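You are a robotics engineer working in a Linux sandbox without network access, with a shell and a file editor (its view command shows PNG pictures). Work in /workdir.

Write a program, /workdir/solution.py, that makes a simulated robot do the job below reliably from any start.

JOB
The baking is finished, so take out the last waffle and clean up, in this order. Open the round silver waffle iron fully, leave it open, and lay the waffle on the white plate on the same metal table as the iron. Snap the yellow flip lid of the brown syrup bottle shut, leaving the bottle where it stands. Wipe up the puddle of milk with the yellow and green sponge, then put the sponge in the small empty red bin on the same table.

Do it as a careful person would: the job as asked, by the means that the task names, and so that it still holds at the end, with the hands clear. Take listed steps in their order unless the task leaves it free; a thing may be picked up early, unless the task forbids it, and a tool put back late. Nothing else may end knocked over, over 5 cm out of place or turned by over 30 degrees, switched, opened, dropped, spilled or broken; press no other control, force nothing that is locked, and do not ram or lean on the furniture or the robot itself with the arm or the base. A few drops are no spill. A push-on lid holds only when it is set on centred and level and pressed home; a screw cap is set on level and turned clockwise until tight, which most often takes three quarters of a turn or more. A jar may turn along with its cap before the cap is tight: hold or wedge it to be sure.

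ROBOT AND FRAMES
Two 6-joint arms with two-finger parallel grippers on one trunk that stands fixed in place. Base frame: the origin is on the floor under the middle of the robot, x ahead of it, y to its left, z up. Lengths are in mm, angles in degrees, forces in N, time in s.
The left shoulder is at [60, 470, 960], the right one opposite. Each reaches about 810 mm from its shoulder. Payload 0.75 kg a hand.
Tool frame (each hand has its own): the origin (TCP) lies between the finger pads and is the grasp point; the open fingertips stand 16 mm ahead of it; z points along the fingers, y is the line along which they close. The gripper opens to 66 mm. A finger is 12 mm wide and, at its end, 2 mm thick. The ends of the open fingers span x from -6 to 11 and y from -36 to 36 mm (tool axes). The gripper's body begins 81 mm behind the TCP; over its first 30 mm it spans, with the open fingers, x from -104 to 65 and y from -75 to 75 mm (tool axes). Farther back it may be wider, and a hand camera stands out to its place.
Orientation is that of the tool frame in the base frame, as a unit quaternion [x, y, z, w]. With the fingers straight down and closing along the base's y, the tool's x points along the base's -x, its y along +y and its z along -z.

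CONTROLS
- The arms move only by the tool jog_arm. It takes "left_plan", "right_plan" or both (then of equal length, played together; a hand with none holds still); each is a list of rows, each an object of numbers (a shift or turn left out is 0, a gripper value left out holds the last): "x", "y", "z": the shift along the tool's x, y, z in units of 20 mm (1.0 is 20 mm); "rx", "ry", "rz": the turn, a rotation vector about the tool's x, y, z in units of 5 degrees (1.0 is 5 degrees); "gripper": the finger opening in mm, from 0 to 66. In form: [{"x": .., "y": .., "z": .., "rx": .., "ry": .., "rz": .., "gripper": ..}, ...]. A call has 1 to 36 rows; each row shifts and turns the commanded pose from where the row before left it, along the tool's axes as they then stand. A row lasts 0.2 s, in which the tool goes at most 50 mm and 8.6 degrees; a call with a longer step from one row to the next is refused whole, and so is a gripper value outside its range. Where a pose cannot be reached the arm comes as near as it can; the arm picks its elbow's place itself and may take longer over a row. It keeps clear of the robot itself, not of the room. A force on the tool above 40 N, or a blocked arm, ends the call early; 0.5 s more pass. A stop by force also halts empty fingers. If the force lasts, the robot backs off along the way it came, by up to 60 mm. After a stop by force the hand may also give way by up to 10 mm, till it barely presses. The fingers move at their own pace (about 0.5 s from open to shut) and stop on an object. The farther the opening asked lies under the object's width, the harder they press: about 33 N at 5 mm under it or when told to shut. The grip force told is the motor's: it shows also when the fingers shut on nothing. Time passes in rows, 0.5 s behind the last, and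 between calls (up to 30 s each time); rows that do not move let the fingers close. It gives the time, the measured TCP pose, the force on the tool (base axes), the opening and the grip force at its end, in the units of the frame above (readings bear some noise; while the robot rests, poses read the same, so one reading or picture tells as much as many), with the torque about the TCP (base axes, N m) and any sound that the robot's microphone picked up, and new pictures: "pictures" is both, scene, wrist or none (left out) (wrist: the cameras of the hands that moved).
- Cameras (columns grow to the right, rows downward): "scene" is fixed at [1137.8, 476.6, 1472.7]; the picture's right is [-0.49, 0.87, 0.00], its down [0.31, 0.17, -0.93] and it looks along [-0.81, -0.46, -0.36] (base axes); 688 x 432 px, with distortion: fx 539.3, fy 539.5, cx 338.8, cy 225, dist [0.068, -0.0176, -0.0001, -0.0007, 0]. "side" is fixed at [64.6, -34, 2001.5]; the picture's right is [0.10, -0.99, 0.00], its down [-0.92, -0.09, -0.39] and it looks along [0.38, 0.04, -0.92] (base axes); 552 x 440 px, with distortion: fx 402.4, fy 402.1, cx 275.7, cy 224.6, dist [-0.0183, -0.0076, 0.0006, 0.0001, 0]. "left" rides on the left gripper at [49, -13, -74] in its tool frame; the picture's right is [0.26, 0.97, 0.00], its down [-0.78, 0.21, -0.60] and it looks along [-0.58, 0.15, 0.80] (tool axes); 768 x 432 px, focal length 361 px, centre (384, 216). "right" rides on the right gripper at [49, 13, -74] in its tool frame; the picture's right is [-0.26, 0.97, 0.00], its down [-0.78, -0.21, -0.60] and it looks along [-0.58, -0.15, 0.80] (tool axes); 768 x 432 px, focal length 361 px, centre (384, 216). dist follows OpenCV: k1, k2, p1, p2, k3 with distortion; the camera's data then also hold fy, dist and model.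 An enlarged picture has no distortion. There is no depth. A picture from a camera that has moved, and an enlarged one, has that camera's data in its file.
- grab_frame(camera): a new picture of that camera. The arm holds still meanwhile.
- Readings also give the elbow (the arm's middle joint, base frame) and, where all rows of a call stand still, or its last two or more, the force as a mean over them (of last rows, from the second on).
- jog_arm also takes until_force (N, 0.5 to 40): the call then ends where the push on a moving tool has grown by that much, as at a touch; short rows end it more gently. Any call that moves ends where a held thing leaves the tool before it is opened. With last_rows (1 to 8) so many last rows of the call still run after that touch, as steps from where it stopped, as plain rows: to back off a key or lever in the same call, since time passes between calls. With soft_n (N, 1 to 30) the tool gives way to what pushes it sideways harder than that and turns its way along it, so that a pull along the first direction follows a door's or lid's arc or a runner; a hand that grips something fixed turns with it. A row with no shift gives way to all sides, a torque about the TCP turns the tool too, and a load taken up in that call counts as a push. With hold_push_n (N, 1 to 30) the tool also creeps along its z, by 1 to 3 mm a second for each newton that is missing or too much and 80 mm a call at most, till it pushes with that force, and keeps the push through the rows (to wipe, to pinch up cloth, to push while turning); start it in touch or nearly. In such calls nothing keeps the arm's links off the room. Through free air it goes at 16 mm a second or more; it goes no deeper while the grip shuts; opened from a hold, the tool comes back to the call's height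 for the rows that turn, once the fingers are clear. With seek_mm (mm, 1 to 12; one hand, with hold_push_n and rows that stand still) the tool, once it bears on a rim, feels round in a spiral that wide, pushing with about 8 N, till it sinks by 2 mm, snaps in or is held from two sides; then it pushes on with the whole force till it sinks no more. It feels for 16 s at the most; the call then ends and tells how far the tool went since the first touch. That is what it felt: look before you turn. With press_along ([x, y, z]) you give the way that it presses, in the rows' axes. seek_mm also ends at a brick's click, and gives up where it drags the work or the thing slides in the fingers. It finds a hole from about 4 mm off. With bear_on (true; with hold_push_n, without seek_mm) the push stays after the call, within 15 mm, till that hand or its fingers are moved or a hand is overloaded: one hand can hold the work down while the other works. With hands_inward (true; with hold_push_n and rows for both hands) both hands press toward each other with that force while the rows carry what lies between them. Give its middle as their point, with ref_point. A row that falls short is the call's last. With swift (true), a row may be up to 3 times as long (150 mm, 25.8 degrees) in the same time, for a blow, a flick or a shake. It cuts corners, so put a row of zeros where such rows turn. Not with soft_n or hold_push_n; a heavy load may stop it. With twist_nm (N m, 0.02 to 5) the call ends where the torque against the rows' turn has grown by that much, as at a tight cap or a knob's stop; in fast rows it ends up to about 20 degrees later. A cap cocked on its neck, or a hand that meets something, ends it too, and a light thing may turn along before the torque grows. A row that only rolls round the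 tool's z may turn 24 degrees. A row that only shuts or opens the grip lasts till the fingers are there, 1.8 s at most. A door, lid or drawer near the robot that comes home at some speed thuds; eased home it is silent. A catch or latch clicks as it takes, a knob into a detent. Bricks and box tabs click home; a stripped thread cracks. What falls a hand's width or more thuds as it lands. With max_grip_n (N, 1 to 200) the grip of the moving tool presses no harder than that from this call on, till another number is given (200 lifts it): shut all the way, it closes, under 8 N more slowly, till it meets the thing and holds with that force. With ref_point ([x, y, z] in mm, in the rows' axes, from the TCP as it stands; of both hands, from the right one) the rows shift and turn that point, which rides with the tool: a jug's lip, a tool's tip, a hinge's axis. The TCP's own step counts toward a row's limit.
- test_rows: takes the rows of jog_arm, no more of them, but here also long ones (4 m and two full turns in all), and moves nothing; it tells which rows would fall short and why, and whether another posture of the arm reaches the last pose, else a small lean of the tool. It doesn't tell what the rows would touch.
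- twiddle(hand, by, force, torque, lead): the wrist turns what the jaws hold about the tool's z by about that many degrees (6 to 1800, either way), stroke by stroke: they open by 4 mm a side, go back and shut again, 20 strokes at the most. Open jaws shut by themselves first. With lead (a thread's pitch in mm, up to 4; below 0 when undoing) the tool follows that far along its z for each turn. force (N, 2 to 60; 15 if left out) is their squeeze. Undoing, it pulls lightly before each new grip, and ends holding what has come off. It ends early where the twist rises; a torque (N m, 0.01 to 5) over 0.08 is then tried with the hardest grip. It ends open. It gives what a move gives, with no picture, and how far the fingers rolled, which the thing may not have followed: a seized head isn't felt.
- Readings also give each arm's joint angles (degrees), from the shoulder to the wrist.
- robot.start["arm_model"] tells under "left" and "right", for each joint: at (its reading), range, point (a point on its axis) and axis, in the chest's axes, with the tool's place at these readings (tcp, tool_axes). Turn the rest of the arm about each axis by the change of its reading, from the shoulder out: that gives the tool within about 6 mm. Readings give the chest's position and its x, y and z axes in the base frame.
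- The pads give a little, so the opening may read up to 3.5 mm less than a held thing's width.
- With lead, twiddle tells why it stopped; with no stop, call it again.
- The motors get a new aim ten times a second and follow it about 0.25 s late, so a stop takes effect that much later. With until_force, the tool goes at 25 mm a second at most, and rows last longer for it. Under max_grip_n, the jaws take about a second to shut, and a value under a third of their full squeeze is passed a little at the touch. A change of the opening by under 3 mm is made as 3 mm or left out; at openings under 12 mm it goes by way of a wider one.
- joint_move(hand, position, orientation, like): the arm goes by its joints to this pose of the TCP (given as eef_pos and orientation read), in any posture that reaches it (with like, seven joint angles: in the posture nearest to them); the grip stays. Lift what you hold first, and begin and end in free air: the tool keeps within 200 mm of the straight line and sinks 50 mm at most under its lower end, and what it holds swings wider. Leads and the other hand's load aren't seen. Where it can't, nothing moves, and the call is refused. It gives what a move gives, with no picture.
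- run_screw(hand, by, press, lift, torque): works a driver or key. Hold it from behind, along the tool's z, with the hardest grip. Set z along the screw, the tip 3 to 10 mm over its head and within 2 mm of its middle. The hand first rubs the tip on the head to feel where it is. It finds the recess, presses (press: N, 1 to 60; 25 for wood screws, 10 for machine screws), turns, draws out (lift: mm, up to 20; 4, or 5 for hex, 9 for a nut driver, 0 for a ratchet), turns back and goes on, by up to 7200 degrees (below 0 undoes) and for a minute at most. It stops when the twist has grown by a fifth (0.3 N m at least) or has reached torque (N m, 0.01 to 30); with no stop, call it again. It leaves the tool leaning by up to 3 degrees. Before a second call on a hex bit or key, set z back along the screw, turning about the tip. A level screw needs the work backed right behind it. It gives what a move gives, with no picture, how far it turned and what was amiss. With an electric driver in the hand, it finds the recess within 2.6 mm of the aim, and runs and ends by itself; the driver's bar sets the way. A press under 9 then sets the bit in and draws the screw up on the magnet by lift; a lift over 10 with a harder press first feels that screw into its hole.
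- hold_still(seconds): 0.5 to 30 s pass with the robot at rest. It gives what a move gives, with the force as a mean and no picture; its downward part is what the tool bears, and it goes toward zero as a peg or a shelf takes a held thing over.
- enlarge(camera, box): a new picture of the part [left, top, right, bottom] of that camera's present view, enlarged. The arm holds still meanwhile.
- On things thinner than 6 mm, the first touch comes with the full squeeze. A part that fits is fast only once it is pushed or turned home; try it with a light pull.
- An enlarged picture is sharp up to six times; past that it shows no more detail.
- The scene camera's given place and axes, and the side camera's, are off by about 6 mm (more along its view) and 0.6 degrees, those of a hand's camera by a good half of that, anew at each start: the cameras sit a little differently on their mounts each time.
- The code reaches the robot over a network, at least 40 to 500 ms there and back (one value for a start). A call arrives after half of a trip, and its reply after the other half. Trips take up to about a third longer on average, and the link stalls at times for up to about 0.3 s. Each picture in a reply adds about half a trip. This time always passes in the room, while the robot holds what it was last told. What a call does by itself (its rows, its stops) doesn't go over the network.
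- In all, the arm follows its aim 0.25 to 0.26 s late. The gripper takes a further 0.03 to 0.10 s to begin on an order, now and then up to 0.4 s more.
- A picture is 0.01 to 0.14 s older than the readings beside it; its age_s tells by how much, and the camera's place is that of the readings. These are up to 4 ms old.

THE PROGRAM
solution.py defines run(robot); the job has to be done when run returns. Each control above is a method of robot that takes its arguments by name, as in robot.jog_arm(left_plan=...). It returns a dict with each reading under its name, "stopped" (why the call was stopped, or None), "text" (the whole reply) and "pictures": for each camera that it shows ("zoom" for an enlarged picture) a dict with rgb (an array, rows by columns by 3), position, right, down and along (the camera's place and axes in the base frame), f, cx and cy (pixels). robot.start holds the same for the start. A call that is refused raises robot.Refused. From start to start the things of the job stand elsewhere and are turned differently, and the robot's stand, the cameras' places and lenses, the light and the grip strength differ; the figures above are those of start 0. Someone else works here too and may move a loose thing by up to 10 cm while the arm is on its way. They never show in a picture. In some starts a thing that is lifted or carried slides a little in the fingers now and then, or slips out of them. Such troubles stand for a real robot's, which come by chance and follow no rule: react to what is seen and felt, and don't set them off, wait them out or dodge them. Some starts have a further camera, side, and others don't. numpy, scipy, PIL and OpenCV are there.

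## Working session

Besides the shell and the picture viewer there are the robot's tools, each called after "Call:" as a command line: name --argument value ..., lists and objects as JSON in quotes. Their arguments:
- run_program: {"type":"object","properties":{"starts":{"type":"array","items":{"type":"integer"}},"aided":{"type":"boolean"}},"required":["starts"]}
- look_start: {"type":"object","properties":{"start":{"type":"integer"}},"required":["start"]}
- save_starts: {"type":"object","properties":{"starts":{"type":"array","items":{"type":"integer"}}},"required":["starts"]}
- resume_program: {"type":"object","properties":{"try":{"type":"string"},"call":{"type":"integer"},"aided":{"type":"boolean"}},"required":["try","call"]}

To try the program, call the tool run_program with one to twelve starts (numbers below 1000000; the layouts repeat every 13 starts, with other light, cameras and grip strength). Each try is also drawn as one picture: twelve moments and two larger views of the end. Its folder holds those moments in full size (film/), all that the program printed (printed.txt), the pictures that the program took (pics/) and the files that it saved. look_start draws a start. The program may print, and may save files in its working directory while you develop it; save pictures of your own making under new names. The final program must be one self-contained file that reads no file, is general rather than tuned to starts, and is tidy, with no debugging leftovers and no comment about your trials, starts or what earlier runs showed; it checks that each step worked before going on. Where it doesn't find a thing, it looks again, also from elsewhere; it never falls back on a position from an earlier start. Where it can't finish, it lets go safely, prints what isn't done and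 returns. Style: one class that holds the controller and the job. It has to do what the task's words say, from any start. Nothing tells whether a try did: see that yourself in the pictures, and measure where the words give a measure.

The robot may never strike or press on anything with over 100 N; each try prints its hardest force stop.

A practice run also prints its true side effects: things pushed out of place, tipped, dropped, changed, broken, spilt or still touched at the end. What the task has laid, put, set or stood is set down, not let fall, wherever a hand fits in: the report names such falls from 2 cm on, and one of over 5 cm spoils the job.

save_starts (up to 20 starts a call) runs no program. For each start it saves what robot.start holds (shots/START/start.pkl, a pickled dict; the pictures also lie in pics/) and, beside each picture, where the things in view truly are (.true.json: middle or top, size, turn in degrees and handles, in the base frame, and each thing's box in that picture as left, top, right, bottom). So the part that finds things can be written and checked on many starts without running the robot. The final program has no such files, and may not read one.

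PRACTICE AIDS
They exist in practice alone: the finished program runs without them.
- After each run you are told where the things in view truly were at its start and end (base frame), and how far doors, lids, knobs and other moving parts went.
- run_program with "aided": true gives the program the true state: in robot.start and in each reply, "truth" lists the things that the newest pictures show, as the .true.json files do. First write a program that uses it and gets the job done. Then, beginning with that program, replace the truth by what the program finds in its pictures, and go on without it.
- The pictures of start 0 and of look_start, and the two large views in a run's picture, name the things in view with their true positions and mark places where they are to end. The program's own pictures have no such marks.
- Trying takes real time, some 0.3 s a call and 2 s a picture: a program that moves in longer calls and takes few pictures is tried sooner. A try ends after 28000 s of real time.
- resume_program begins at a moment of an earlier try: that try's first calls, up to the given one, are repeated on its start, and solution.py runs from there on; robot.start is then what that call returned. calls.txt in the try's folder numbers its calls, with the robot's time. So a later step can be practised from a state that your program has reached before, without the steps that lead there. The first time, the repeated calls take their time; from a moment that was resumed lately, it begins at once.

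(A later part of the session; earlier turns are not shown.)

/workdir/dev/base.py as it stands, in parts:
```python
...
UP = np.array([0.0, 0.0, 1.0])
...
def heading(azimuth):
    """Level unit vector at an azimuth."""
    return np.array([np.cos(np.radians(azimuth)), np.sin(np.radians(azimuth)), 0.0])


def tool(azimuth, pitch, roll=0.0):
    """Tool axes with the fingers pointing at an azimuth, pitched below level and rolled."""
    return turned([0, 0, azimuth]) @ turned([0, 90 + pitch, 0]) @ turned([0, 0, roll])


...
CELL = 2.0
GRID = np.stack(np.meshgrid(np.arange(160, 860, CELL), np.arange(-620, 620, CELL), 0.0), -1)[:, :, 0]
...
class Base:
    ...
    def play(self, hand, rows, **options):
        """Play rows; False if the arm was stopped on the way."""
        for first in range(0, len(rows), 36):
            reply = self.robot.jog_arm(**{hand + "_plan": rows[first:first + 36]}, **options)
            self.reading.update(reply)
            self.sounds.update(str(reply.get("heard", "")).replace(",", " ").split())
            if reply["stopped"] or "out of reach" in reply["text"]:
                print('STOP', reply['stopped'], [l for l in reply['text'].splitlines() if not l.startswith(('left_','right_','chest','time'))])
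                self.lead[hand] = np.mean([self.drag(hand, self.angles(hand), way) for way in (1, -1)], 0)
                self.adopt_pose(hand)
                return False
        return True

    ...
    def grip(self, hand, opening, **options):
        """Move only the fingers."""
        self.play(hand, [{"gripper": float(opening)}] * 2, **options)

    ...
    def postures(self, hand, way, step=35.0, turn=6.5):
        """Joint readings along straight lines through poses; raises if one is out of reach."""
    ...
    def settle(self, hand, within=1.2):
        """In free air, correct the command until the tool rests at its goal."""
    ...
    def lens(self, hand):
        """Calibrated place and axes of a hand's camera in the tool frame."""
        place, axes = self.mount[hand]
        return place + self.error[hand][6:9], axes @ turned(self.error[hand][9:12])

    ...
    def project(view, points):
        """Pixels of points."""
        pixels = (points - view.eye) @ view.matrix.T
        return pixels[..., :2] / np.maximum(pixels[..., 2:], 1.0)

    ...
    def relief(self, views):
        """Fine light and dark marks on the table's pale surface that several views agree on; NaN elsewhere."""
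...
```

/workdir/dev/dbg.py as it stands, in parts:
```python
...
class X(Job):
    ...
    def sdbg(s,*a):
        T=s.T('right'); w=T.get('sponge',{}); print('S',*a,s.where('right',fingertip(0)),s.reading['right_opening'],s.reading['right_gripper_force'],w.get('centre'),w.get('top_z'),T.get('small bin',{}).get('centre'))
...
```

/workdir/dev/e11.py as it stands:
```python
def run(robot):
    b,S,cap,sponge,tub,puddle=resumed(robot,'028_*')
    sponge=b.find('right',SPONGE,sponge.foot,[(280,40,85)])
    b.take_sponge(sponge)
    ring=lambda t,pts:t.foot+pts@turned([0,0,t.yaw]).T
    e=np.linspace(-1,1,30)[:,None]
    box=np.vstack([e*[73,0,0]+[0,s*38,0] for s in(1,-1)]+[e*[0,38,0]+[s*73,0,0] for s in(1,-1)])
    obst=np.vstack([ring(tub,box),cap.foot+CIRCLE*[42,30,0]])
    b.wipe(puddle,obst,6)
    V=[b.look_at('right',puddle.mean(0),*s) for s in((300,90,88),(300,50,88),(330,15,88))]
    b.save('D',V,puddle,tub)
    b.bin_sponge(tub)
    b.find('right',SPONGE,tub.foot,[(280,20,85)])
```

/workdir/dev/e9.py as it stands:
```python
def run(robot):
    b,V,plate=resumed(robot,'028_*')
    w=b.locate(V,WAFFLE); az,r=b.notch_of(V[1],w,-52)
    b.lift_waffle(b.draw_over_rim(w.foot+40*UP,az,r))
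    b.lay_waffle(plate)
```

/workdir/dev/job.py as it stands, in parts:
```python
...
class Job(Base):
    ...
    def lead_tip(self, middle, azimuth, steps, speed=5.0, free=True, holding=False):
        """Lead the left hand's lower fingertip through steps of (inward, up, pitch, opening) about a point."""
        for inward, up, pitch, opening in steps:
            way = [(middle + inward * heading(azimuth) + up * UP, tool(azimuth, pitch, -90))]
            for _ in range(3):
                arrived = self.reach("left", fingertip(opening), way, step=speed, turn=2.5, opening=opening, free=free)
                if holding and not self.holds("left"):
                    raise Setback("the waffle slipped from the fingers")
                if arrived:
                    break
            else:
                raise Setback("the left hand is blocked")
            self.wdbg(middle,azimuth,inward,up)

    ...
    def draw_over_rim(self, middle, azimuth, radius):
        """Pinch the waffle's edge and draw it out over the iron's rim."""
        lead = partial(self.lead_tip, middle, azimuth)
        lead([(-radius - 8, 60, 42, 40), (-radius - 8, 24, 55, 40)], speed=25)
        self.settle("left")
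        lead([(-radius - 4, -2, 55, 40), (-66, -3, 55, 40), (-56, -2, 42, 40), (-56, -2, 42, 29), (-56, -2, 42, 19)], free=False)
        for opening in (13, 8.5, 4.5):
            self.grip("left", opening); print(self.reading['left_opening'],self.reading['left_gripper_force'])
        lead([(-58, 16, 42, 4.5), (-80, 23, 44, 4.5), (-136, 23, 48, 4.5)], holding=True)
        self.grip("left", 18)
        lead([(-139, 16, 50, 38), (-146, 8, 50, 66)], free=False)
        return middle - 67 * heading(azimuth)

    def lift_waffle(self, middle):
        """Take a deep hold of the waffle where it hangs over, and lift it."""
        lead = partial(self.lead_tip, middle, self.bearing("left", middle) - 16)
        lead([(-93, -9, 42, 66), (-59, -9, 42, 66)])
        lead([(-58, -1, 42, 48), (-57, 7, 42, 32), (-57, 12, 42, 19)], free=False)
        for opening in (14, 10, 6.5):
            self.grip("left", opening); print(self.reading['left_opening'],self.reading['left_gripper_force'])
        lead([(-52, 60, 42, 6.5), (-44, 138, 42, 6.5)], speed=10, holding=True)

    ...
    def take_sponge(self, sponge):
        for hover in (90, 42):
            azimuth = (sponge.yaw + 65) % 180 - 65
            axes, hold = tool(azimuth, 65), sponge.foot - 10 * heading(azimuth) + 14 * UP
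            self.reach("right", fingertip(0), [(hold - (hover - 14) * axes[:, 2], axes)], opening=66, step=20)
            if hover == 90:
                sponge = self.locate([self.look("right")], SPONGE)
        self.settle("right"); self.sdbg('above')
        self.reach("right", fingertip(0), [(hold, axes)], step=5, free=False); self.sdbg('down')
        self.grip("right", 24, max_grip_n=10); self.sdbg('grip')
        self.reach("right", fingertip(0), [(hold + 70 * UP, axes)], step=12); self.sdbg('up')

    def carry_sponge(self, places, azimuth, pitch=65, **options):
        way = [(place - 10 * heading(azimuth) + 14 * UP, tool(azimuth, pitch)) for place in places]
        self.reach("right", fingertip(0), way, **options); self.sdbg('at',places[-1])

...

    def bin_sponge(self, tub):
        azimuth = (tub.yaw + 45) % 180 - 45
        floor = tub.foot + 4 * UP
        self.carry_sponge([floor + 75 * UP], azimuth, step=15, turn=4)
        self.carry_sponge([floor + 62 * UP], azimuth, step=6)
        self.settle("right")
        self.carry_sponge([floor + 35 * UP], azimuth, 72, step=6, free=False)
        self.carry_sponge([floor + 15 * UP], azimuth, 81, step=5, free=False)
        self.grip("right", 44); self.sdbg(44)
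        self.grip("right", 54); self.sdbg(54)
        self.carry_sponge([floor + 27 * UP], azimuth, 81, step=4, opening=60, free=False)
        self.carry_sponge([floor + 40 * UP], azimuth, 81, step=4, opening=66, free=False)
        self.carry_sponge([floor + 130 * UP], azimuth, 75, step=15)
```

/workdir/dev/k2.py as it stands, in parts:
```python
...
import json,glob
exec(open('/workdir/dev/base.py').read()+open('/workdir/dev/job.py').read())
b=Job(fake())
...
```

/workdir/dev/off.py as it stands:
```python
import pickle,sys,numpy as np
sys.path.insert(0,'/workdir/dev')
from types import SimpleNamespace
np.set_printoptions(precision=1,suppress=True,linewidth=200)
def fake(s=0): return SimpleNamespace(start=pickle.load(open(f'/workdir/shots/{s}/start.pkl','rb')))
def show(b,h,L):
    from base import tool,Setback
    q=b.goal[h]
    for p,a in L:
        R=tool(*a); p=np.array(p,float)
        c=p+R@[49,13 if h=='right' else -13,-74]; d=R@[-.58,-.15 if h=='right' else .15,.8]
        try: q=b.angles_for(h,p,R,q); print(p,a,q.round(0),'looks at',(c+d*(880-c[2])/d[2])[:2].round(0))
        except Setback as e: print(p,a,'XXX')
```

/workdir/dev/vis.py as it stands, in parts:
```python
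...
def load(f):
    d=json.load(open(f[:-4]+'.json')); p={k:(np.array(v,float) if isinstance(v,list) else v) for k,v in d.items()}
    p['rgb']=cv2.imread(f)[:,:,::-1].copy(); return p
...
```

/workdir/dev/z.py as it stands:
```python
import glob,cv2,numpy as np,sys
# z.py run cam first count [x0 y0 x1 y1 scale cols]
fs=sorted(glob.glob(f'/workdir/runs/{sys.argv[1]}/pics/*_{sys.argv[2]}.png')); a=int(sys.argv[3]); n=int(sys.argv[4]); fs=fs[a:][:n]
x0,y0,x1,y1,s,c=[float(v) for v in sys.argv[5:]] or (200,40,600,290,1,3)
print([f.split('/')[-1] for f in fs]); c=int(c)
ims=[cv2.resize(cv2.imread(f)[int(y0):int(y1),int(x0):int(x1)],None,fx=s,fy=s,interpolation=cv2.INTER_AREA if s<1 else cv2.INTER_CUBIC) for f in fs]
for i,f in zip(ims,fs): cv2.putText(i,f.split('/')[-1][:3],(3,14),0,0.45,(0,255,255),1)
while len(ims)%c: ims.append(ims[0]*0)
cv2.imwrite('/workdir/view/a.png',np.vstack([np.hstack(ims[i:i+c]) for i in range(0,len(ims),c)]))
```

Call:
resume_program --try "028_start3" --call 152 --aided true

```text
start 3: the program ran to its end; ended at 303 s after 86 calls; force stops 0; side effects: red bin was pushed out of place; red bin is still touched; sponge is still touched; picture: runs/031_start3/film.png
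truly, at the start (base frame, mm): waffle iron lid middle [480.0, -100.0, 925.0], turned to -0.0 degrees (shut 0.0, open 100.0); side plate middle [414.0, 192.0, 860.0], turned -152.0 degrees; maple flavour bottle flip lid middle [340.0, -164.0, 1037.0], turned to 70.0 degrees (shut 0.0, open 150.0); sponge middle [353.0, -369.0, 866.0]; red bin top [496.0, -324.0, 854.0], turned 2.0 degrees; maple flavour bottle middle [340.0, -180.0, 933.0], turned 0.0 degrees; small bin middle [496.0, -324.0, 878.0], turned 2.0 degrees
truly, at the end (base frame, mm): waffle iron lid middle [648.0, -99.0, 1027.0], turned to 100.0 degrees (shut 0.0, open 100.0); waffle middle [458.0, -84.0, 903.0]; side plate middle [414.0, 192.0, 860.0], turned -152.0 degrees; maple flavour bottle flip lid middle [340.0, -180.0, 1021.0], turned to -0.0 degrees (shut 0.0, open 150.0); sponge middle [421.0, -329.0, 1033.0]; red bin top [417.0, -332.0, 1008.0], turned -71.0 degrees; small bin middle [419.0, -331.0, 1032.0], turned -71.0 degrees; maple flavour bottle middle [340.0, -180.0, 933.0], turned 0.0 degrees; waffle iron middle [486.0, -102.0, 876.0], turned -89.0 degrees; browning dial middle [675.0, -98.0, 1012.0], turned to 0.0 degrees (shut 0.0, open 240.0); front pull cord middle [615.0, -32.0, 956.0]; paper towel middle [728.0, -290.0, 850.0], its own corners [[558.0, -180.0, 850.0], [558.0, -400.0, 850.0], [898.0, -400.0, 850.0], [898.0, -180.0, 850.0]], 100% lying open; rear pull cord middle [615.0, -10.0, 958.0]
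truly, parts that move: waffle iron lid turns from 0 (shut) to 100 (open) degrees: -0 at the start, -0 to 100 on the way, 100 at the end; maple flavour bottle flip lid turns from 0 (shut) to 150 (open) degrees: 70 at the start, -0 to 70 on the way, -0 at the end; browning dial turns from 0 (shut) to 240 (open) degrees: 0 at the start, 0 to 0 on the way, 0 at the end
.0, 866.0] 884.0 [496.0, -324.0, 878.0]
S at [ 412.  -267.7  844.7] [ 413.3 -274.7  862.1] 31.9 8.9 [408.0, -264.0, 866.0] 884.0 [496.0, -324.0, 878.0]
S at [ 412.1 -293.8  844.7] [ 413.4 -299.2  863. ] 31.9 9.1 [408.0, -287.0, 867.0] 884.0 [496.0, -324.0, 878.0]
S at [ 384.1 -294.   844.7] [ 388.8 -300.5  863.3] 31.9 9.6 [385.0, -289.0, 866.0] 883.0 [496.0, -324.0, 878.0]
S at [ 356.1 -294.2  844.7] [ 360.3 -300.8  863.4] 31.9 9.0 [356.0, -289.0, 866.0] 883.0 [496.0, -324.0, 878.0]
S at [ 384.  -281.   844.7] [ 384.9 -288.2  862. ] 31.9 9.2 [379.0, -278.0, 866.0] 883.0 [496.0, -324.0, 878.0]
S at [ 384.1 -294.   844.7] [ 385.3 -300.1  862.4] 31.9 8.7 [380.0, -288.0, 867.0] 884.0 [496.0, -324.0, 878.0]
S at [ 412.1 -293.8  844.7] [ 413.3 -301.2  861.9] 31.9 9.0 [407.0, -290.0, 866.0] 884.0 [496.0, -324.0, 878.0]
S at [ 412.  -267.7  844.7] [ 416.5 -277.7  862. ] 31.9 8.9 [412.0, -268.0, 866.0] 883.0 [496.0, -324.0, 878.0]
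S at [ 383.9 -268.   844.7] [ 387.3 -274.4  864.1] 31.9 9.0 [383.0, -263.0, 867.0] 883.0 [496.0, -324.0, 878.0]
S at [ 355.9 -268.2  844.7] [ 360.4 -274.9  863.7] 31.9 8.7 [357.0, -263.0, 867.0] 883.0 [496.0, -324.0, 878.0]
S at [ 356.1 -294.2  844.7] [ 358.5 -299.2  863.9] 31.9 9.1 [354.0, -287.0, 867.0] 884.0 [496.0, -324.0, 878.0]
S at [ 370.1 -294.1  844.7] [ 372.1 -300.9  862.3] 31.9 8.9 [366.0, -289.0, 866.0] 884.0 [496.0, -324.0, 878.0]
S at [ 370.1 -294.1  920.7] [ 371.8 -304.6  935. ] 31.7 7.8 [367.0, -293.0, 933.0] 952.0 [496.0, -324.0, 878.0]
S at [ 499.  -322.8  929.7] [ 500.2 -331.   942.8] 31.7 7.3 [495.0, -321.0, 940.0] 959.0 [496.0, -324.0, 878.0]
S at [ 499.  -322.8  916.7] [ 500.3 -331.1  929.1] 31.7 8.0 [495.0, -321.0, 926.0] 946.0 [496.0, -324.0, 878.0]
S at [ 499.  -322.8  889.7] [ 499.5 -332.4  901.5] 31.7 7.6 [494.0, -322.0, 897.0] 920.0 [496.0, -324.0, 878.0]
S at [ 499.  -322.8  869.7] [ 499.1 -332.1  881.1] 31.7 7.9 [494.0, -322.0, 877.0] 902.0 [496.0, -324.0, 878.0]
S 44 [ 500.2 -332.   880.8] 45.1 4.7 [495.0, -322.0, 878.0] 903.0 [496.0, -324.0, 878.0]
S 54 [ 500.7 -331.8  881. ] 49.7 0.0 [495.0, -321.0, 879.0] 903.0 [497.0, -324.0, 878.0]
S at [ 499.  -322.8  881.7] [ 499.4 -331.4  892.8] 49.9 0.0 [494.0, -321.0, 891.0] 916.0 [495.0, -323.0, 890.0]
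S at [ 499.  -322.8  894.7] [ 499.8 -331.8  906.9] 49.9 0.1 [494.0, -321.0, 905.0] 930.0 [496.0, -324.0, 904.0]
S at [ 499.  -322.8  984.7] [ 500.9 -332.   996.9] 50.2 0.0 [496.0, -322.0, 996.0] 1017.0 [497.0, -324.0, 995.0]
   sponge [ 464.9 -319.8  110. ] 251 0.2
```

```bash
cd /workdir && head -24 runs/031_start3/printed.txt | cut -c1-140; python3 - <<'E'
s=open('dev/job.py').read()
a=s.index("    def bin_sponge(")
s=s[:a]+'''    def bin_sponge(self, tub):
        azimuth = (tub.yaw + 45) % 180 - 45
        floor = tub.foot + 4 * UP
        self.carry_sponge([floor + 75 * UP], azimuth, step=15, turn=4)
        self.carry_sponge([floor + 62 * UP], azimuth, step=6)
        self.settle("right")
        self.carry_sponge([floor + 48 * UP], azimuth, 84, step=5, turn=3, free=False)
        self.carry_sponge([floor + 32 * UP], azimuth, 97, step=4, turn=3, free=False)
        self.settle("right")
        for opening in (44, 56):
            self.grip("right", opening); self.sdbg(opening)
        for height, opening in ((37, 61), (44, 66)):
            self.carry_sponge([floor + height * UP], azimuth, 97, step=3, free=False)
            self.grip("right", opening); self.sdbg(opening)
        self.carry_sponge([floor + 130 * UP], azimuth, 90, step=15)
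'''
s=s.replace("- 10 * heading(azimuth) + 14 * UP","- 14 * heading(azimuth) + 14 * UP")
s=s.replace('''        for opening in (13, 8.5, 4.5):
''','''        for opening in (5,5,5):
''').replace("for opening in (14, 10, 6.5):","for opening in (6.5,6.5,6.5):").replace("(-58, 16, 42, 4.5), (-80, 23, 44, 4.5), (-136, 23, 48, 4.5)","(-58, 16, 42, 5), (-80, 23, 44, 5), (-136, 23, 48, 5)").replace("for _ in range(3):\n                arrived","for _ in range(12):\n                arrived")
open('dev/job.py','w').write(s)
s=open('dev/base.py').read()
s=s.replace("print('STOP', reply['stopped'], [l for l in reply['text'].splitlines() if not l.startswith(('left_','right_','chest','time'))])","print('STOP', (reply['stopped'] or 'reach')[:60], reply[hand+'_opening'], reply[hand+'_gripper_force'])")
open('dev/base.py','w').write(s)
E
cat dev/base.py dev/job.py dev/dbg.py dev/e11.py > solution.py
```

```text
   sponge [ 357.4 -369.    -1.6] 112 1.0
   sponge [ 355.9 -368.5   -1.9] 181 0.86
S above [ 334.6 -367.3  890.9] 66.0 0.0 [353.0, -369.0, 866.0] 882.0 [496.0, -324.0, 878.0]
S down [ 346.1 -367.3  865.1] 66.0 0.0 [354.0, -368.0, 866.0] 882.0 [496.0, -324.0, 878.0]
S grip [ 346.7 -368.   864.2] 41.3 6.1 [355.0, -368.0, 866.0] 882.0 [496.0, -324.0, 878.0]
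S up [ 346.5 -366.1  937.8] 31.7 8.1 [355.0, -366.0, 935.0] 955.0 [496.0, -324.0, 878.0]
[[ 356.1 -294.2  850.7]
 [ 355.9 -268.2  850.7]
 [ 383.9 -268.   850.7]
 [ 412.  -267.7  850.7]
 [ 412.1 -293.8  850.7]
 [ 384.1 -294.   850.7]]
S at [ 370.1 -294.1  920.7] [ 372.2 -302.7  936.7] 31.7 7.6 [368.0, -291.0, 934.0] 953.0 [496.0, -324.0, 878.0]
S at [ 370.1 -294.1  860.7] [ 371.  -302.7  875.5] 31.7 8.1 [367.0, -291.0, 873.0] 892.0 [496.0, -324.0, 878.0]
S at [ 370.1 -294.1  844.7] [ 373.5 -301.4  863.2] 32.2 9.7 [368.0, -290.0, 866.0] 883.0 [496.0, -324.0, 878.0]
S at [ 356.1 -294.2  844.7] [ 360.2 -300.4  863.5] 31.9 8.9 [356.0, -289.0, 866.0] 883.0 [496.0, -324.0, 878.0]
S at [ 355.9 -268.2  844.7] [ 360.1 -275.1  863.4] 31.9 8.8 [355.0, -265.0, 866.0] 882.0 [496.0, -324.0, 878.0]
S at [ 383.9 -268.   844.7] [ 385.3 -274.6  862.1] 31.9 9.0 [380.0, -264.0, 866.0] 884.0 [496.0, -324.0, 878.0]
S at [ 412.  -267.7  844.7] [ 413.3 -274.7  862.1] 31.9 8.9 [408.0, -264.0, 866.0] 884.0 [496.0, -324.0, 878.0]
S at [ 412.1 -293.8  844.7] [ 413.4 -299.2  863. ] 31.9 9.1 [408.0, -287.0, 867.0] 884.0 [496.0, -324.0, 878.0]
S at [ 384.1 -294.   844.7] [ 388.8 -300.5  863.3] 31.9 9.6 [385.0, -289.0, 866.0] 883.0 [496.0, -324.0, 878.0]
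S at [ 356.1 -294.2  844.7] [ 360.3 -300.8  863.4] 31.9 9.0 [356.0, -289.0, 866.0] 883.0 [496.0, -324.0, 878.0]
S at [ 384.  -281.   844.7] [ 384.9 -288.2  862. ] 31.9 9.2 [379.0, -278.0, 866.0] 883.0 [496.0, -324.0, 878.0]
S at [ 384.1 -294.   844.7] [ 385.3 -300.1  862.4] 31.9 8.7 [380.0, -288.0, 867.0] 884.0 [496.0, -324.0, 878.0]
```

Call:
resume_program --try "028_start3" --call 152 --aided true

```text
start 3: the program ran to its end; ended at 308 s after 97 calls; force stops 0; side effects: none; picture: runs/032_start3/film.png
truly, at the start (base frame, mm): waffle iron lid middle [480.0, -100.0, 925.0], turned to -0.0 degrees (shut 0.0, open 100.0); side plate middle [414.0, 192.0, 860.0], turned -152.0 degrees; maple flavour bottle flip lid middle [340.0, -164.0, 1037.0], turned to 70.0 degrees (shut 0.0, open 150.0); sponge middle [353.0, -369.0, 866.0]; red bin top [496.0, -324.0, 854.0], turned 2.0 degrees; maple flavour bottle middle [340.0, -180.0, 933.0], turned 0.0 degrees; small bin middle [496.0, -324.0, 878.0], turned 2.0 degrees
truly, at the end (base frame, mm): waffle iron lid middle [648.0, -99.0, 1027.0], turned to 100.0 degrees (shut 0.0, open 100.0); waffle middle [458.0, -84.0, 903.0]; side plate middle [414.0, 192.0, 860.0], turned -152.0 degrees; maple flavour bottle flip lid middle [340.0, -180.0, 1021.0], turned to -0.0 degrees (shut 0.0, open 150.0); sponge middle [498.0, -325.0, 870.0]; red bin top [501.0, -320.0, 854.0], turned -2.0 degrees; small bin middle [501.0, -320.0, 878.0], turned -2.0 degrees; maple flavour bottle middle [340.0, -180.0, 933.0], turned 0.0 degrees; waffle iron middle [486.0, -102.0, 876.0], turned -89.0 degrees; browning dial middle [675.0, -98.0, 1012.0], turned to 0.0 degrees (shut 0.0, open 240.0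); front pull cord middle [615.0, -32.0, 956.0]; paper towel middle [728.0, -290.0, 850.0], its own corners [[558.0, -180.0, 850.0], [558.0, -400.0, 850.0], [898.0, -400.0, 850.0], [898.0, -180.0, 850.0]], 100% lying open; rear pull cord middle [615.0, -10.0, 958.0]
truly, parts that move: waffle iron lid turns from 0 (shut) to 100 (open) degrees: -0 at the start, -0 to 100 on the way, 100 at the end; maple flavour bottle flip lid turns from 0 (shut) to 150 (open) degrees: 70 at the start, -0 to 70 on the way, -0 at the end; browning dial turns from 0 (shut) to 240 (open) degrees: 0 at the start, 0 to 0 on the way, 0 at the end
.0, 878.0]
S at [ 384.1 -294.   844.7] [ 390.3 -301.9  867.3] 24.7 4.2 [398.0, -283.0, 869.0] 894.0 [496.0, -324.0, 878.0]
S at [ 356.1 -294.2  844.7] [ 363.1 -303.7  866.4] 24.7 3.6 [372.0, -287.0, 867.0] 886.0 [496.0, -324.0, 878.0]
S at [ 384.  -281.   844.7] [ 386.8 -292.3  865.3] 24.5 3.5 [392.0, -278.0, 867.0] 890.0 [496.0, -324.0, 878.0]
S at [ 384.1 -294.   844.7] [ 386.7 -302.3  866. ] 24.5 3.8 [391.0, -285.0, 869.0] 897.0 [496.0, -324.0, 878.0]
S at [ 412.1 -293.8  844.7] [ 415.6 -303.9  866.7] 24.7 5.0 [416.0, -287.0, 871.0] 908.0 [496.0, -324.0, 878.0]
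S at [ 412.  -267.7  844.7] [ 416.1 -279.6  865.5] 24.5 4.0 [421.0, -266.0, 867.0] 892.0 [498.0, -323.0, 878.0]
S at [ 383.9 -268.   844.7] [ 391.7 -278.2  867.2] 24.7 4.0 [403.0, -263.0, 867.0] 885.0 [498.0, -323.0, 878.0]
S at [ 355.9 -268.2  844.7] [ 364.4 -278.3  866.7] 24.5 4.4 [375.0, -262.0, 867.0] 885.0 [498.0, -323.0, 878.0]
S at [ 356.1 -294.2  844.7] [ 361.9 -300.9  867.3] 24.7 4.2 [369.0, -281.0, 873.0] 906.0 [498.0, -323.0, 878.0]
S at [ 370.1 -294.1  844.7] [ 374.7 -301.7  866.1] 24.5 4.0 [379.0, -282.0, 872.0] 906.0 [498.0, -323.0, 878.0]
S at [ 370.1 -294.1  920.7] [ 372.7 -308.4  934.4] 24.7 3.7 [377.0, -293.0, 921.0] 952.0 [498.0, -323.0, 878.0]
S at [ 499.  -322.8  929.7] [ 501.4 -335.1  942.6] 24.7 4.0 [506.0, -320.0, 929.0] 960.0 [498.0, -323.0, 878.0]
S at [ 499.  -322.8  916.7] [ 502.2 -336.3  929. ] 24.7 3.9 [506.0, -321.0, 917.0] 948.0 [498.0, -323.0, 878.0]
STOP stopped in row 7 (right hand): the held thing left the tool; 24.2 2.9
S at [ 499.  -322.8  902.7] [ 501.9 -335.4  915.3] 24.2 2.9 [508.0, -326.0, 895.0] 936.0 [504.0, -322.0, 878.0]
S at [ 499.  -322.8  886.7] [ 499.5 -337.3  899.1] 24.0 2.2 [508.0, -325.0, 884.0] 917.0 [506.0, -320.0, 878.0]
S 44 [ 499.9 -337.   900.8] 43.7 0.0 [502.0, -324.0, 870.0] 886.0 [507.0, -318.0, 878.0]
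S 56 [ 500.5 -337.1  902.5] 55.7 0.0 [498.0, -325.0, 870.0] 886.0 [501.0, -320.0, 878.0]
S at [ 499.  -322.8  891.7] [ 498.9 -337.2  903.3] 55.7 0.2 [498.0, -325.0, 870.0] 886.0 [501.0, -320.0, 878.0]
S 61 [ 499.2 -336.5  904.3] 60.7 0.1 [498.0, -325.0, 870.0] 886.0 [501.0, -320.0, 878.0]
S at [ 499.  -322.8  898.7] [ 499.3 -336.5  910.9] 60.7 0.1 [498.0, -325.0, 870.0] 886.0 [501.0, -320.0, 878.0]
S 66 [ 499.  -334.7  912.3] 65.8 0.1 [498.0, -325.0, 870.0] 886.0 [501.0, -320.0, 878.0]
S at [ 499.  -322.8  984.7] [ 499.6 -335.7  996.3] 65.8 0.2 [498.0, -325.0, 870.0] 886.0 [501.0, -320.0, 878.0]
   sponge [ 512.5 -324.    88.5] 119 0.66
```

```bash
cd /workdir && cat dev/base.py dev/job.py dev/dbg.py dev/e9.py > solution.py
```

```text
(no output)
```

Call:
resume_program --try "028_start10" --call 97 --aided true

```text
start 10: the program ran to its end; ended at 225 s after 74 calls; force stops 0; side effects: sponge was laid on the spill, not wiped over it; picture: runs/033_start10/film.png
truly, at the start (base frame, mm): waffle iron lid middle [480.0, -150.0, 925.0], turned to -0.0 degrees (shut 0.0, open 100.0); side plate middle [374.0, 98.0, 860.0], turned 3.0 degrees; maple flavour bottle flip lid middle [340.0, -214.0, 1037.0], turned to 70.0 degrees (shut 0.0, open 150.0); sponge middle [360.0, -397.0, 866.0]; red bin top [505.0, -360.0, 854.0], turned -90.0 degrees; maple flavour bottle middle [340.0, -230.0, 933.0], turned 0.0 degrees; small bin middle [505.0, -360.0, 878.0], turned -90.0 degrees; browning dial middle [490.0, -150.0, 954.0], turned to 0.0 degrees (shut 0.0, open 240.0); skewer fork middle [632.0, 624.0, 871.0], turned -91.0 degrees
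truly, at the end (base frame, mm): waffle iron lid middle [647.0, -150.0, 1028.0], turned to 100.0 degrees (shut 0.0, open 100.0); waffle middle [367.0, 100.0, 866.0]; side plate middle [372.0, 99.0, 860.0], turned 2.0 degrees; maple flavour bottle flip lid middle [340.0, -214.0, 1037.0], turned to 70.0 degrees (shut 0.0, open 150.0); sponge middle [360.0, -397.0, 866.0]; red bin top [505.0, -360.0, 854.0], turned -90.0 degrees; maple flavour bottle middle [340.0, -230.0, 933.0], turned 0.0 degrees; small bin middle [505.0, -360.0, 878.0], turned -90.0 degrees; rear pull cord middle [613.0, -56.0, 959.0]; front pull cord middle [608.0, -71.0, 958.0]; lid pull block middle [630.0, -10.0, 868.0], turned -90.0 degrees; waffle iron middle [485.0, -151.0, 876.0], turned -90.0 degrees; batter tub middle [708.0, 87.0, 895.0], turned -90.0 degrees
truly, parts that move: waffle iron lid turns from 0 (shut) to 100 (open) degrees: -0 at the start, -0 to 100 on the way, 100 at the end; maple flavour bottle flip lid turns from 0 (shut) to 150 (open) degrees: 70 at the start, 70 to 70 on the way, 70 at the end; browning dial turns from 0 (shut) to 240 (open) degrees: 0 at the start, 0 to 0 on the way, 0 at the end
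0, 897.0] 905.0 [485.0, -151.0, 876.0]
-56 -2 r -56.0 z 1.7 g 29.2 0.2 [499.0, -161.0, 897.0] 905.0 [485.0, -151.0, 876.0]
-56 -2 r -56.0 z 2.1 g 19.0 0.2 [499.0, -161.0, 897.0] 905.0 [485.0, -151.0, 876.0]
STOP stopped in row 2 (left hand): the held thing left the tool;  3.1 19.8
3.1 19.8
STOP stopped in row 1 (left hand): the held thing left the tool;  6.1 6.0
6.1 6.0
6.1 6.0
-58 16 r -59.8 z 13.0 g 6.1 5.9 [494.0, -155.0, 899.0] 914.0 [485.0, -151.0, 876.0]
-80 23 r -81.1 z 18.6 g 6.1 5.8 [479.0, -140.0, 901.0] 920.0 [485.0, -151.0, 876.0]
-136 23 r -135.8 z 21.6 g 6.1 6.1 [446.0, -97.0, 907.0] 924.0 [485.0, -151.0, 876.0]
-139 16 r -139.5 z 9.2 g 38.1 0.1 [446.0, -97.0, 907.0] 918.0 [485.0, -151.0, 876.0]
-146 8 r -147.0 z 1.3 g 66.0 0.0 [446.0, -97.0, 907.0] 918.0 [485.0, -151.0, 876.0]
-93 -9 r -92.7 z -5.3 g 66.0 0.0 [446.0, -97.0, 907.0] 918.0 [485.0, -151.0, 876.0]
-59 -9 r -60.0 z -16.1 g 66.0 0.0 [446.0, -97.0, 907.0] 917.0 [485.0, -151.0, 876.0]
-58 -1 r -57.3 z -2.6 g 47.9 0.1 [446.0, -97.0, 907.0] 919.0 [485.0, -151.0, 876.0]
-57 7 r -57.8 z 5.1 g 32.0 0.1 [447.0, -99.0, 907.0] 924.0 [485.0, -151.0, 876.0]
-57 12 r -57.6 z 12.5 g 19.0 0.7 [447.0, -97.0, 908.0] 931.0 [485.0, -151.0, 876.0]
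STOP stopped in row 2 (left hand): the held thing left the tool;  8.5 5.0
8.5 5.0
5.4 15.0
5.4 14.2
-52 60 r -52.7 z 57.5 g 5.1 13.8 [443.0, -91.0, 927.0] 976.0 [485.0, -151.0, 876.0]
-44 138 r -44.0 z 134.9 g 4.8 12.8 [442.0, -85.0, 988.0] 1055.0 [485.0, -151.0, 876.0]
0 170 r -0.0 z 170.0 g 4.8 13.1 [381.0, 72.0, 981.0] 1049.0 [485.0, -151.0, 876.0]
0 125 r -1.3 z 121.8 g 4.8 12.5 [380.0, 72.0, 933.0] 1001.0 [485.0, -151.0, 876.0]
-20 95 r -21.3 z 90.6 g 4.8 13.0 [374.0, 84.0, 911.0] 970.0 [485.0, -151.0, 876.0]
-44 60 r -44.8 z 56.7 g 4.8 13.0 [369.0, 99.0, 888.0] 936.0 [485.0, -151.0, 876.0]
-54 30 r -54.9 z 26.2 g 4.8 12.6 [367.0, 102.0, 871.0] 905.0 [485.0, -151.0, 876.0]
-54 18 r -54.6 z 15.8 g 4.8 12.6 [368.0, 101.0, 868.0] 895.0 [485.0, -151.0, 876.0]
-58 13 r -59.2 z 8.6 g 34.0 0.1 [367.0, 99.0, 867.0] 889.0 [485.0, -151.0, 876.0]
-70 14 r -69.1 z 14.0 g 33.7 0.1 [367.0, 99.0, 868.0] 891.0 [485.0, -151.0, 876.0]
-84 19 r -83.0 z 18.8 g 33.7 0.0 [367.0, 99.0, 867.0] 884.0 [485.0, -151.0, 876.0]
-98 28 r -100.1 z 26.0 g 33.7 0.1 [367.0, 100.0, 866.0] 877.0 [485.0, -151.0, 876.0]
-115 70 r -115.8 z 68.8 g 33.7 0.0 [367.0, 100.0, 866.0] 877.0 [485.0, -151.0, 876.0]
-120 150 r -119.9 z 149.1 g 66.0 0.0 [367.0, 100.0, 866.0] 877.0 [485.0, -151.0, 876.0]
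```

```bash
cd /workdir && head -22 runs/032_start3/printed.txt | cut -c1-140; python3 dev/z.py 032_start3 right -42 12 100 0 700 400 0.6 4
```

```text
   sponge [ 357.9 -368.8  178.4] 113 1.0
   sponge [ 355.7 -368.1   -1.7] 196 0.91
S above [ 330.9 -365.9  891.5] 66.0 0.0 [353.0, -369.0, 866.0] 882.0 [496.0, -324.0, 878.0]
S down [ 342.6 -366.8  866.1] 66.0 0.2 [356.0, -368.0, 870.0] 893.0 [496.0, -324.0, 878.0]
S grip [ 342.5 -368.3  864.7] 40.8 6.4 [356.0, -370.0, 871.0] 894.0 [496.0, -324.0, 878.0]
S up [ 341.9 -365.8  936.8] 24.7 5.2 [353.0, -375.0, 925.0] 959.0 [496.0, -324.0, 878.0]
[[ 356.1 -294.2  850.7]
 [ 355.9 -268.2  850.7]
 [ 383.9 -268.   850.7]
 [ 412.  -267.7  850.7]
 [ 412.1 -293.8  850.7]
 [ 384.1 -294.   850.7]]
S at [ 370.1 -294.1  920.7] [ 372.5 -305.4  936.4] 24.7 4.9 [377.0, -289.0, 925.0] 956.0 [496.0, -324.0, 878.0]
S at [ 370.1 -294.1  860.7] [ 372.3 -305.9  877.2] 24.7 4.4 [378.0, -290.0, 874.0] 905.0 [496.0, -324.0, 878.0]
S at [ 370.1 -294.1  844.7] [ 373.  -304.4  865.1] 24.5 3.6 [378.0, -289.0, 869.0] 896.0 [496.0, -324.0, 878.0]
S at [ 356.1 -294.2  844.7] [ 362.  -303.9  866.4] 24.7 4.1 [371.0, -288.0, 868.0] 889.0 [496.0, -324.0, 878.0]
S at [ 355.9 -268.2  844.7] [ 362.4 -279.6  865.6] 24.5 4.1 [375.0, -268.0, 866.0] 888.0 [496.0, -324.0, 878.0]
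S at [ 383.9 -268.   844.7] [ 386.5 -278.6  864.7] 24.5 2.9 [393.0, -264.0, 867.0] 891.0 [496.0, -324.0, 878.0]
S at [ 412.  -267.7  844.7] [ 414.  -277.5  865.4] 24.5 3.3 [418.0, -262.0, 869.0] 898.0 [496.0, -324.0, 878.0]
S at [ 412.1 -293.8  844.7] [ 415.  -301.8  867.5] 24.7 4.0 [418.0, -283.0, 873.0] 909.0 [496.0, -324.0, 878.0]
S at [ 384.1 -294.   844.7] [ 390.3 -301.9  867.3] 24.7 4.2 [398.0, -283.0, 869.0] 894.0 [496.0, -324.0, 878.0]
S at [ 356.1 -294.2  844.7] [ 363.1 -303.7  866.4] 24.7 3.6 [372.0, -287.0, 867.0] 886.0 [496.0, -324.0, 878.0]
['183_right.png', '186_right.png', '194_right.png', '196_right.png', '198_right.png', '200_right.png', '203_right.png', '205_right.png', '207_right.png', '209_right.png', '211_right.png', '213_right.png']
```

View /workdir/view/a.png

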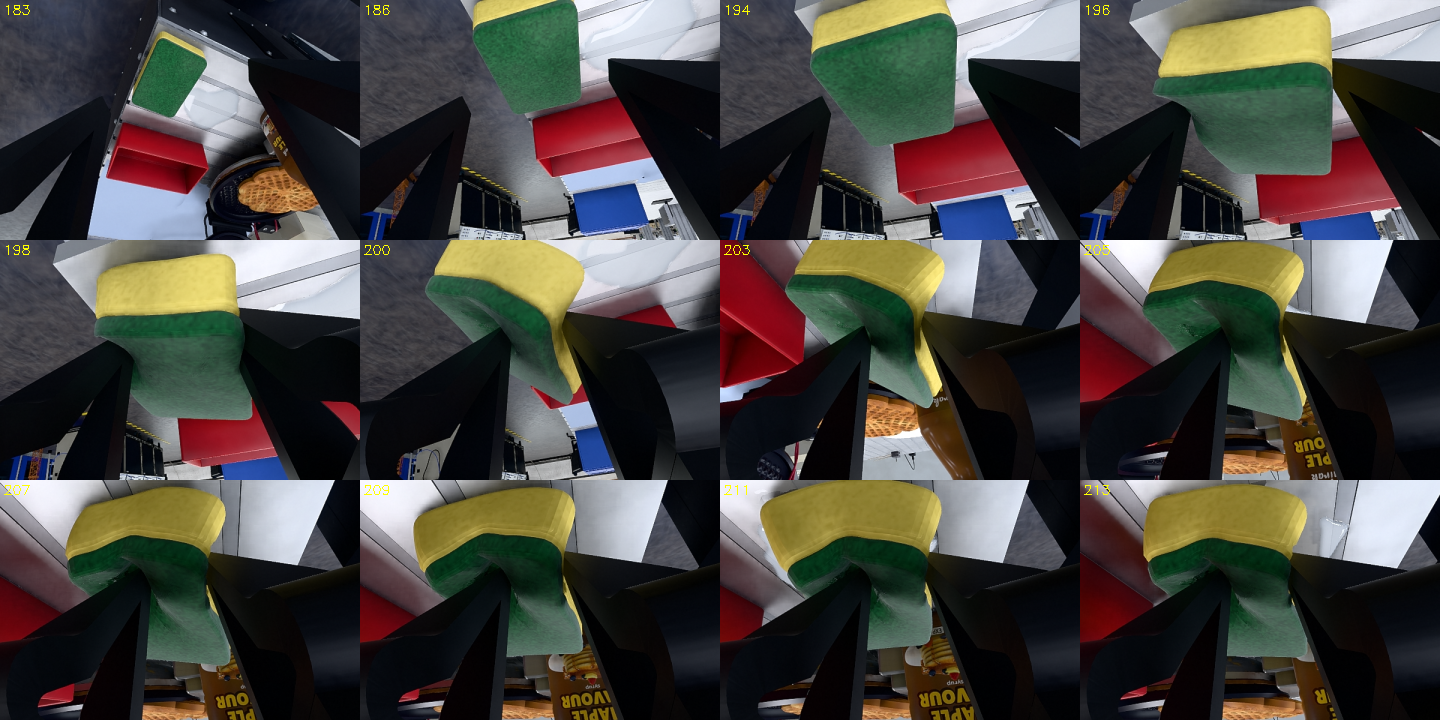

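```bash
cd /workdir/dev && cat > c7.py <<'E'
from off import *
import glob
exec(open('/workdir/dev/base.py').read()+open('/workdir/dev/job.py').read())
rows=[]
for f in sorted(sum([glob.glob(f'/workdir/runs/{p}/stateD*.pkl') for p in sys.argv[1:]],[])):
    st,V,P,tub=pickle.load(open(f,'rb')); b=Job.__new__(Job); vars(b).update(st); c=P.mean(0)
    G=np.stack(np.meshgrid(c[0]+np.arange(80,-80,-.55),c[1]+np.arange(80,-80,-.55),b.table,indexing='ij'),-1)[:,:,0]
    R=b.relief(V); px=np.float32((G[...,:2]-GRID[0,0,:2])/CELL)
    im=lambda a:cv2.cvtColor(cv2.remap(np.uint8(np.clip(np.nan_to_num(128+900*a,nan=0),0,255)),px,None,0),8)
    rows.append(np.hstack([cv2.remap(v.rgb[:,:,::-1],np.float32(b.project(v,G)),None,cv2.INTER_CUBIC) for v in V[:3]]+[im(R),im(4*np.gradient(R,axis=0))]))
cv2.imwrite('/workdir/view/a.png',np.vstack(rows))
E
python3 c7.py '031*' '032*'
```

```text
(no output)
```

View /workdir/view/a.png

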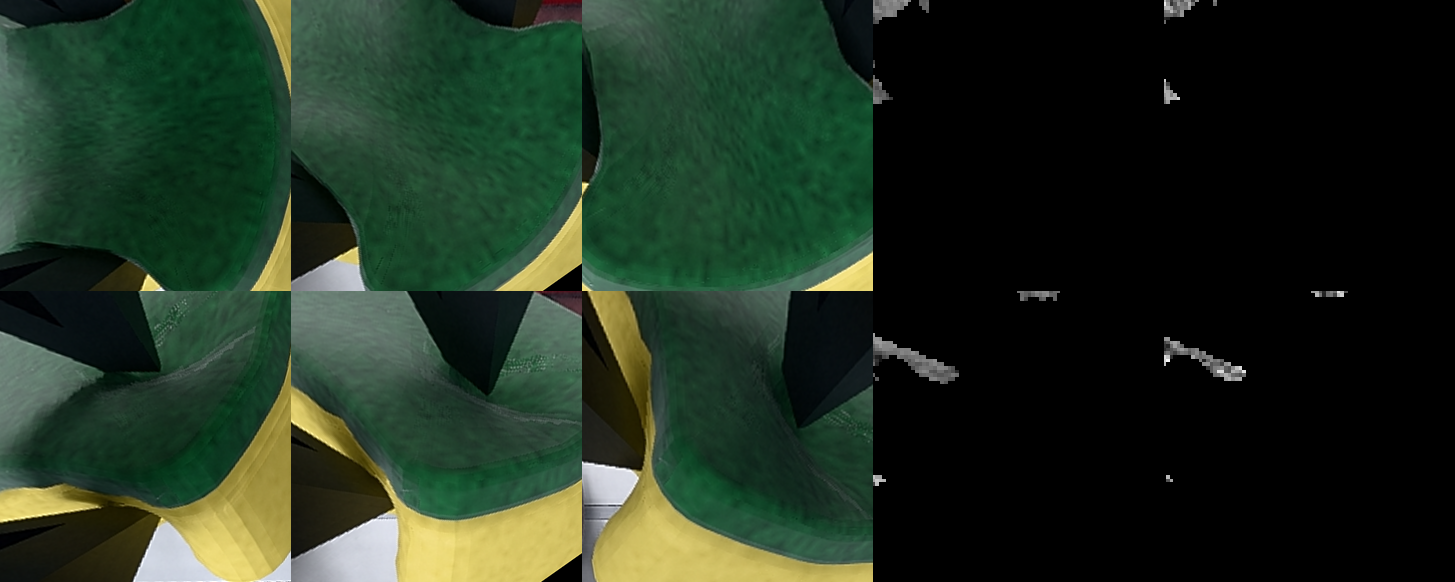

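```bash
cd /workdir/dev && python3 - <<'E'
from off import *
exec(open('/workdir/dev/base.py').read()+open('/workdir/dev/job.py').read())
b=Job(fake()); b.goal['left']=b.postures('left',[(np.array([300,380,1160.]),tool(0,90,0)),(np.array([330,150,1160.]),tool(-50,60,70))])[-1]; print(b.goal['left'])
place,facing=b.lens('left')
for tg in([380,-325,850],):
 for d in(380,430):
  for az in(-55,-70,-85):
   for pitch in(25,35,45):
    for roll in(90,115,140):
        R=tool(az,pitch,roll); p=tg-R@(place+d*facing@[0,-.2,.98]); eye=p+R@place
        try: Q=np.array(b.postures('left',[(p,R)]))
        except Setback: continue
        t=(-240-eye[1])/(tg[1]-eye[1]); at=eye+t*(np.array([345,tg[1],850])-eye)
        if abs(Q[:,4]).min()>15 and Q[-1,2]>30: print(d,az,pitch,roll,p.round(),eye.round(),Q[-1].round(),at.round())
E
```

```text
[ 49.8  -6.2  83.1   0.1  73.1 -70.2]
380 -55 35 90 [332. -69. 982.] [ 332.   15. 1014.] [ 66.  22.  92. -38.  15. -47.] [ 342. -240.  891.]
380 -55 35 115 [ 349.  -91. 1022.] [ 358.  -17. 1071.] [ 65.  24.  80. -22.  23. -88.] [ 348. -240.  911.]
380 -55 35 140 [ 348. -122. 1058.] [ 357.  -62. 1124.] [  67.   29.   65.  -18.   33. -118.] [ 349. -240.  939.]
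380 -55 45 90 [ 347.  -91. 1022.] [ 351.  -13. 1065.] [ 65.  28.  69. -11.  39. -74.] [ 347. -240.  908.]
380 -55 45 115 [ 368. -118. 1055.] [ 382.  -51. 1114.] [  64.   36.   48.   -9.   51. -103.] [ 356. -240.  932.]
380 -70 35 90 [400. -65. 982.] [ 422.   15. 1014.] [  53.   28.   82.   40.   21. -138.] [ 364. -240.  891.]
380 -70 35 115 [ 411.  -91. 1022.] [ 438.  -21. 1071.] [  54.   31.   68.   27.   29. -149.] [ 371. -240.  912.]
380 -70 35 140 [ 402. -121. 1058.] [ 425.  -65. 1124.] [  57.   35.   54.   18.   37. -162.] [ 371. -240.  940.]
380 -70 45 90 [ 409.  -90. 1022.] [ 433.  -16. 1065.] [  55.   35.   56.   15.   46. -111.] [ 369. -240.  909.]
380 -85 35 90 [466. -79. 982.] [ 509.   -7. 1014.] [  45.   44.   53.   47.   46. -153.] [ 389. -240.  894.]
430 -55 35 115 [ 346.  -50. 1051.] [ 355.   24. 1100.] [ 64.  16.  87. -18.  23. -93.] [ 347. -240.  911.]
430 -55 35 140 [ 345.  -88. 1094.] [ 353.  -28. 1160.] [  66.   21.   70.  -16.   35. -121.] [ 347. -240.  939.]
430 -55 45 90 [ 343.  -50. 1050.] [ 348.   29. 1093.] [ 63.  19.  77.  -9.  39. -77.] [ 346. -240.  908.]
430 -55 45 115 [ 368.  -82. 1090.] [ 382.  -15. 1149.] [  62.   28.   55.   -7.   52. -106.] [ 355. -240.  932.]
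430 -70 35 90 [ 405.  -21. 1004.] [ 427.   60. 1036.] [  49.   21.   89.   46.   24. -145.] [ 363. -240.  891.]
430 -70 35 115 [ 418.  -51. 1051.] [ 446.   19. 1100.] [  51.   24.   74.   31.   32. -153.] [ 370. -240.  912.]
430 -70 35 140 [ 408.  -87. 1094.] [ 431.  -31. 1160.] [  54.   29.   58.   20.   41. -165.] [ 370. -240.  940.]
430 -70 45 90 [ 416.  -50. 1050.] [ 440.   25. 1093.] [  52.   28.   63.   18.   47. -116.] [ 368. -240.  909.]
430 -85 35 90 [ 483.  -37. 1004.] [ 526.   35. 1036.] [  40.   39.   57.   49.   50. -156.] [ 388. -240.  894.]
430 -85 35 115 [ 488.  -70. 1051.] [ 532.  -10. 1100.] [  42.   48.   32.   40.   60. -165.] [ 396. -240.  918.]
```

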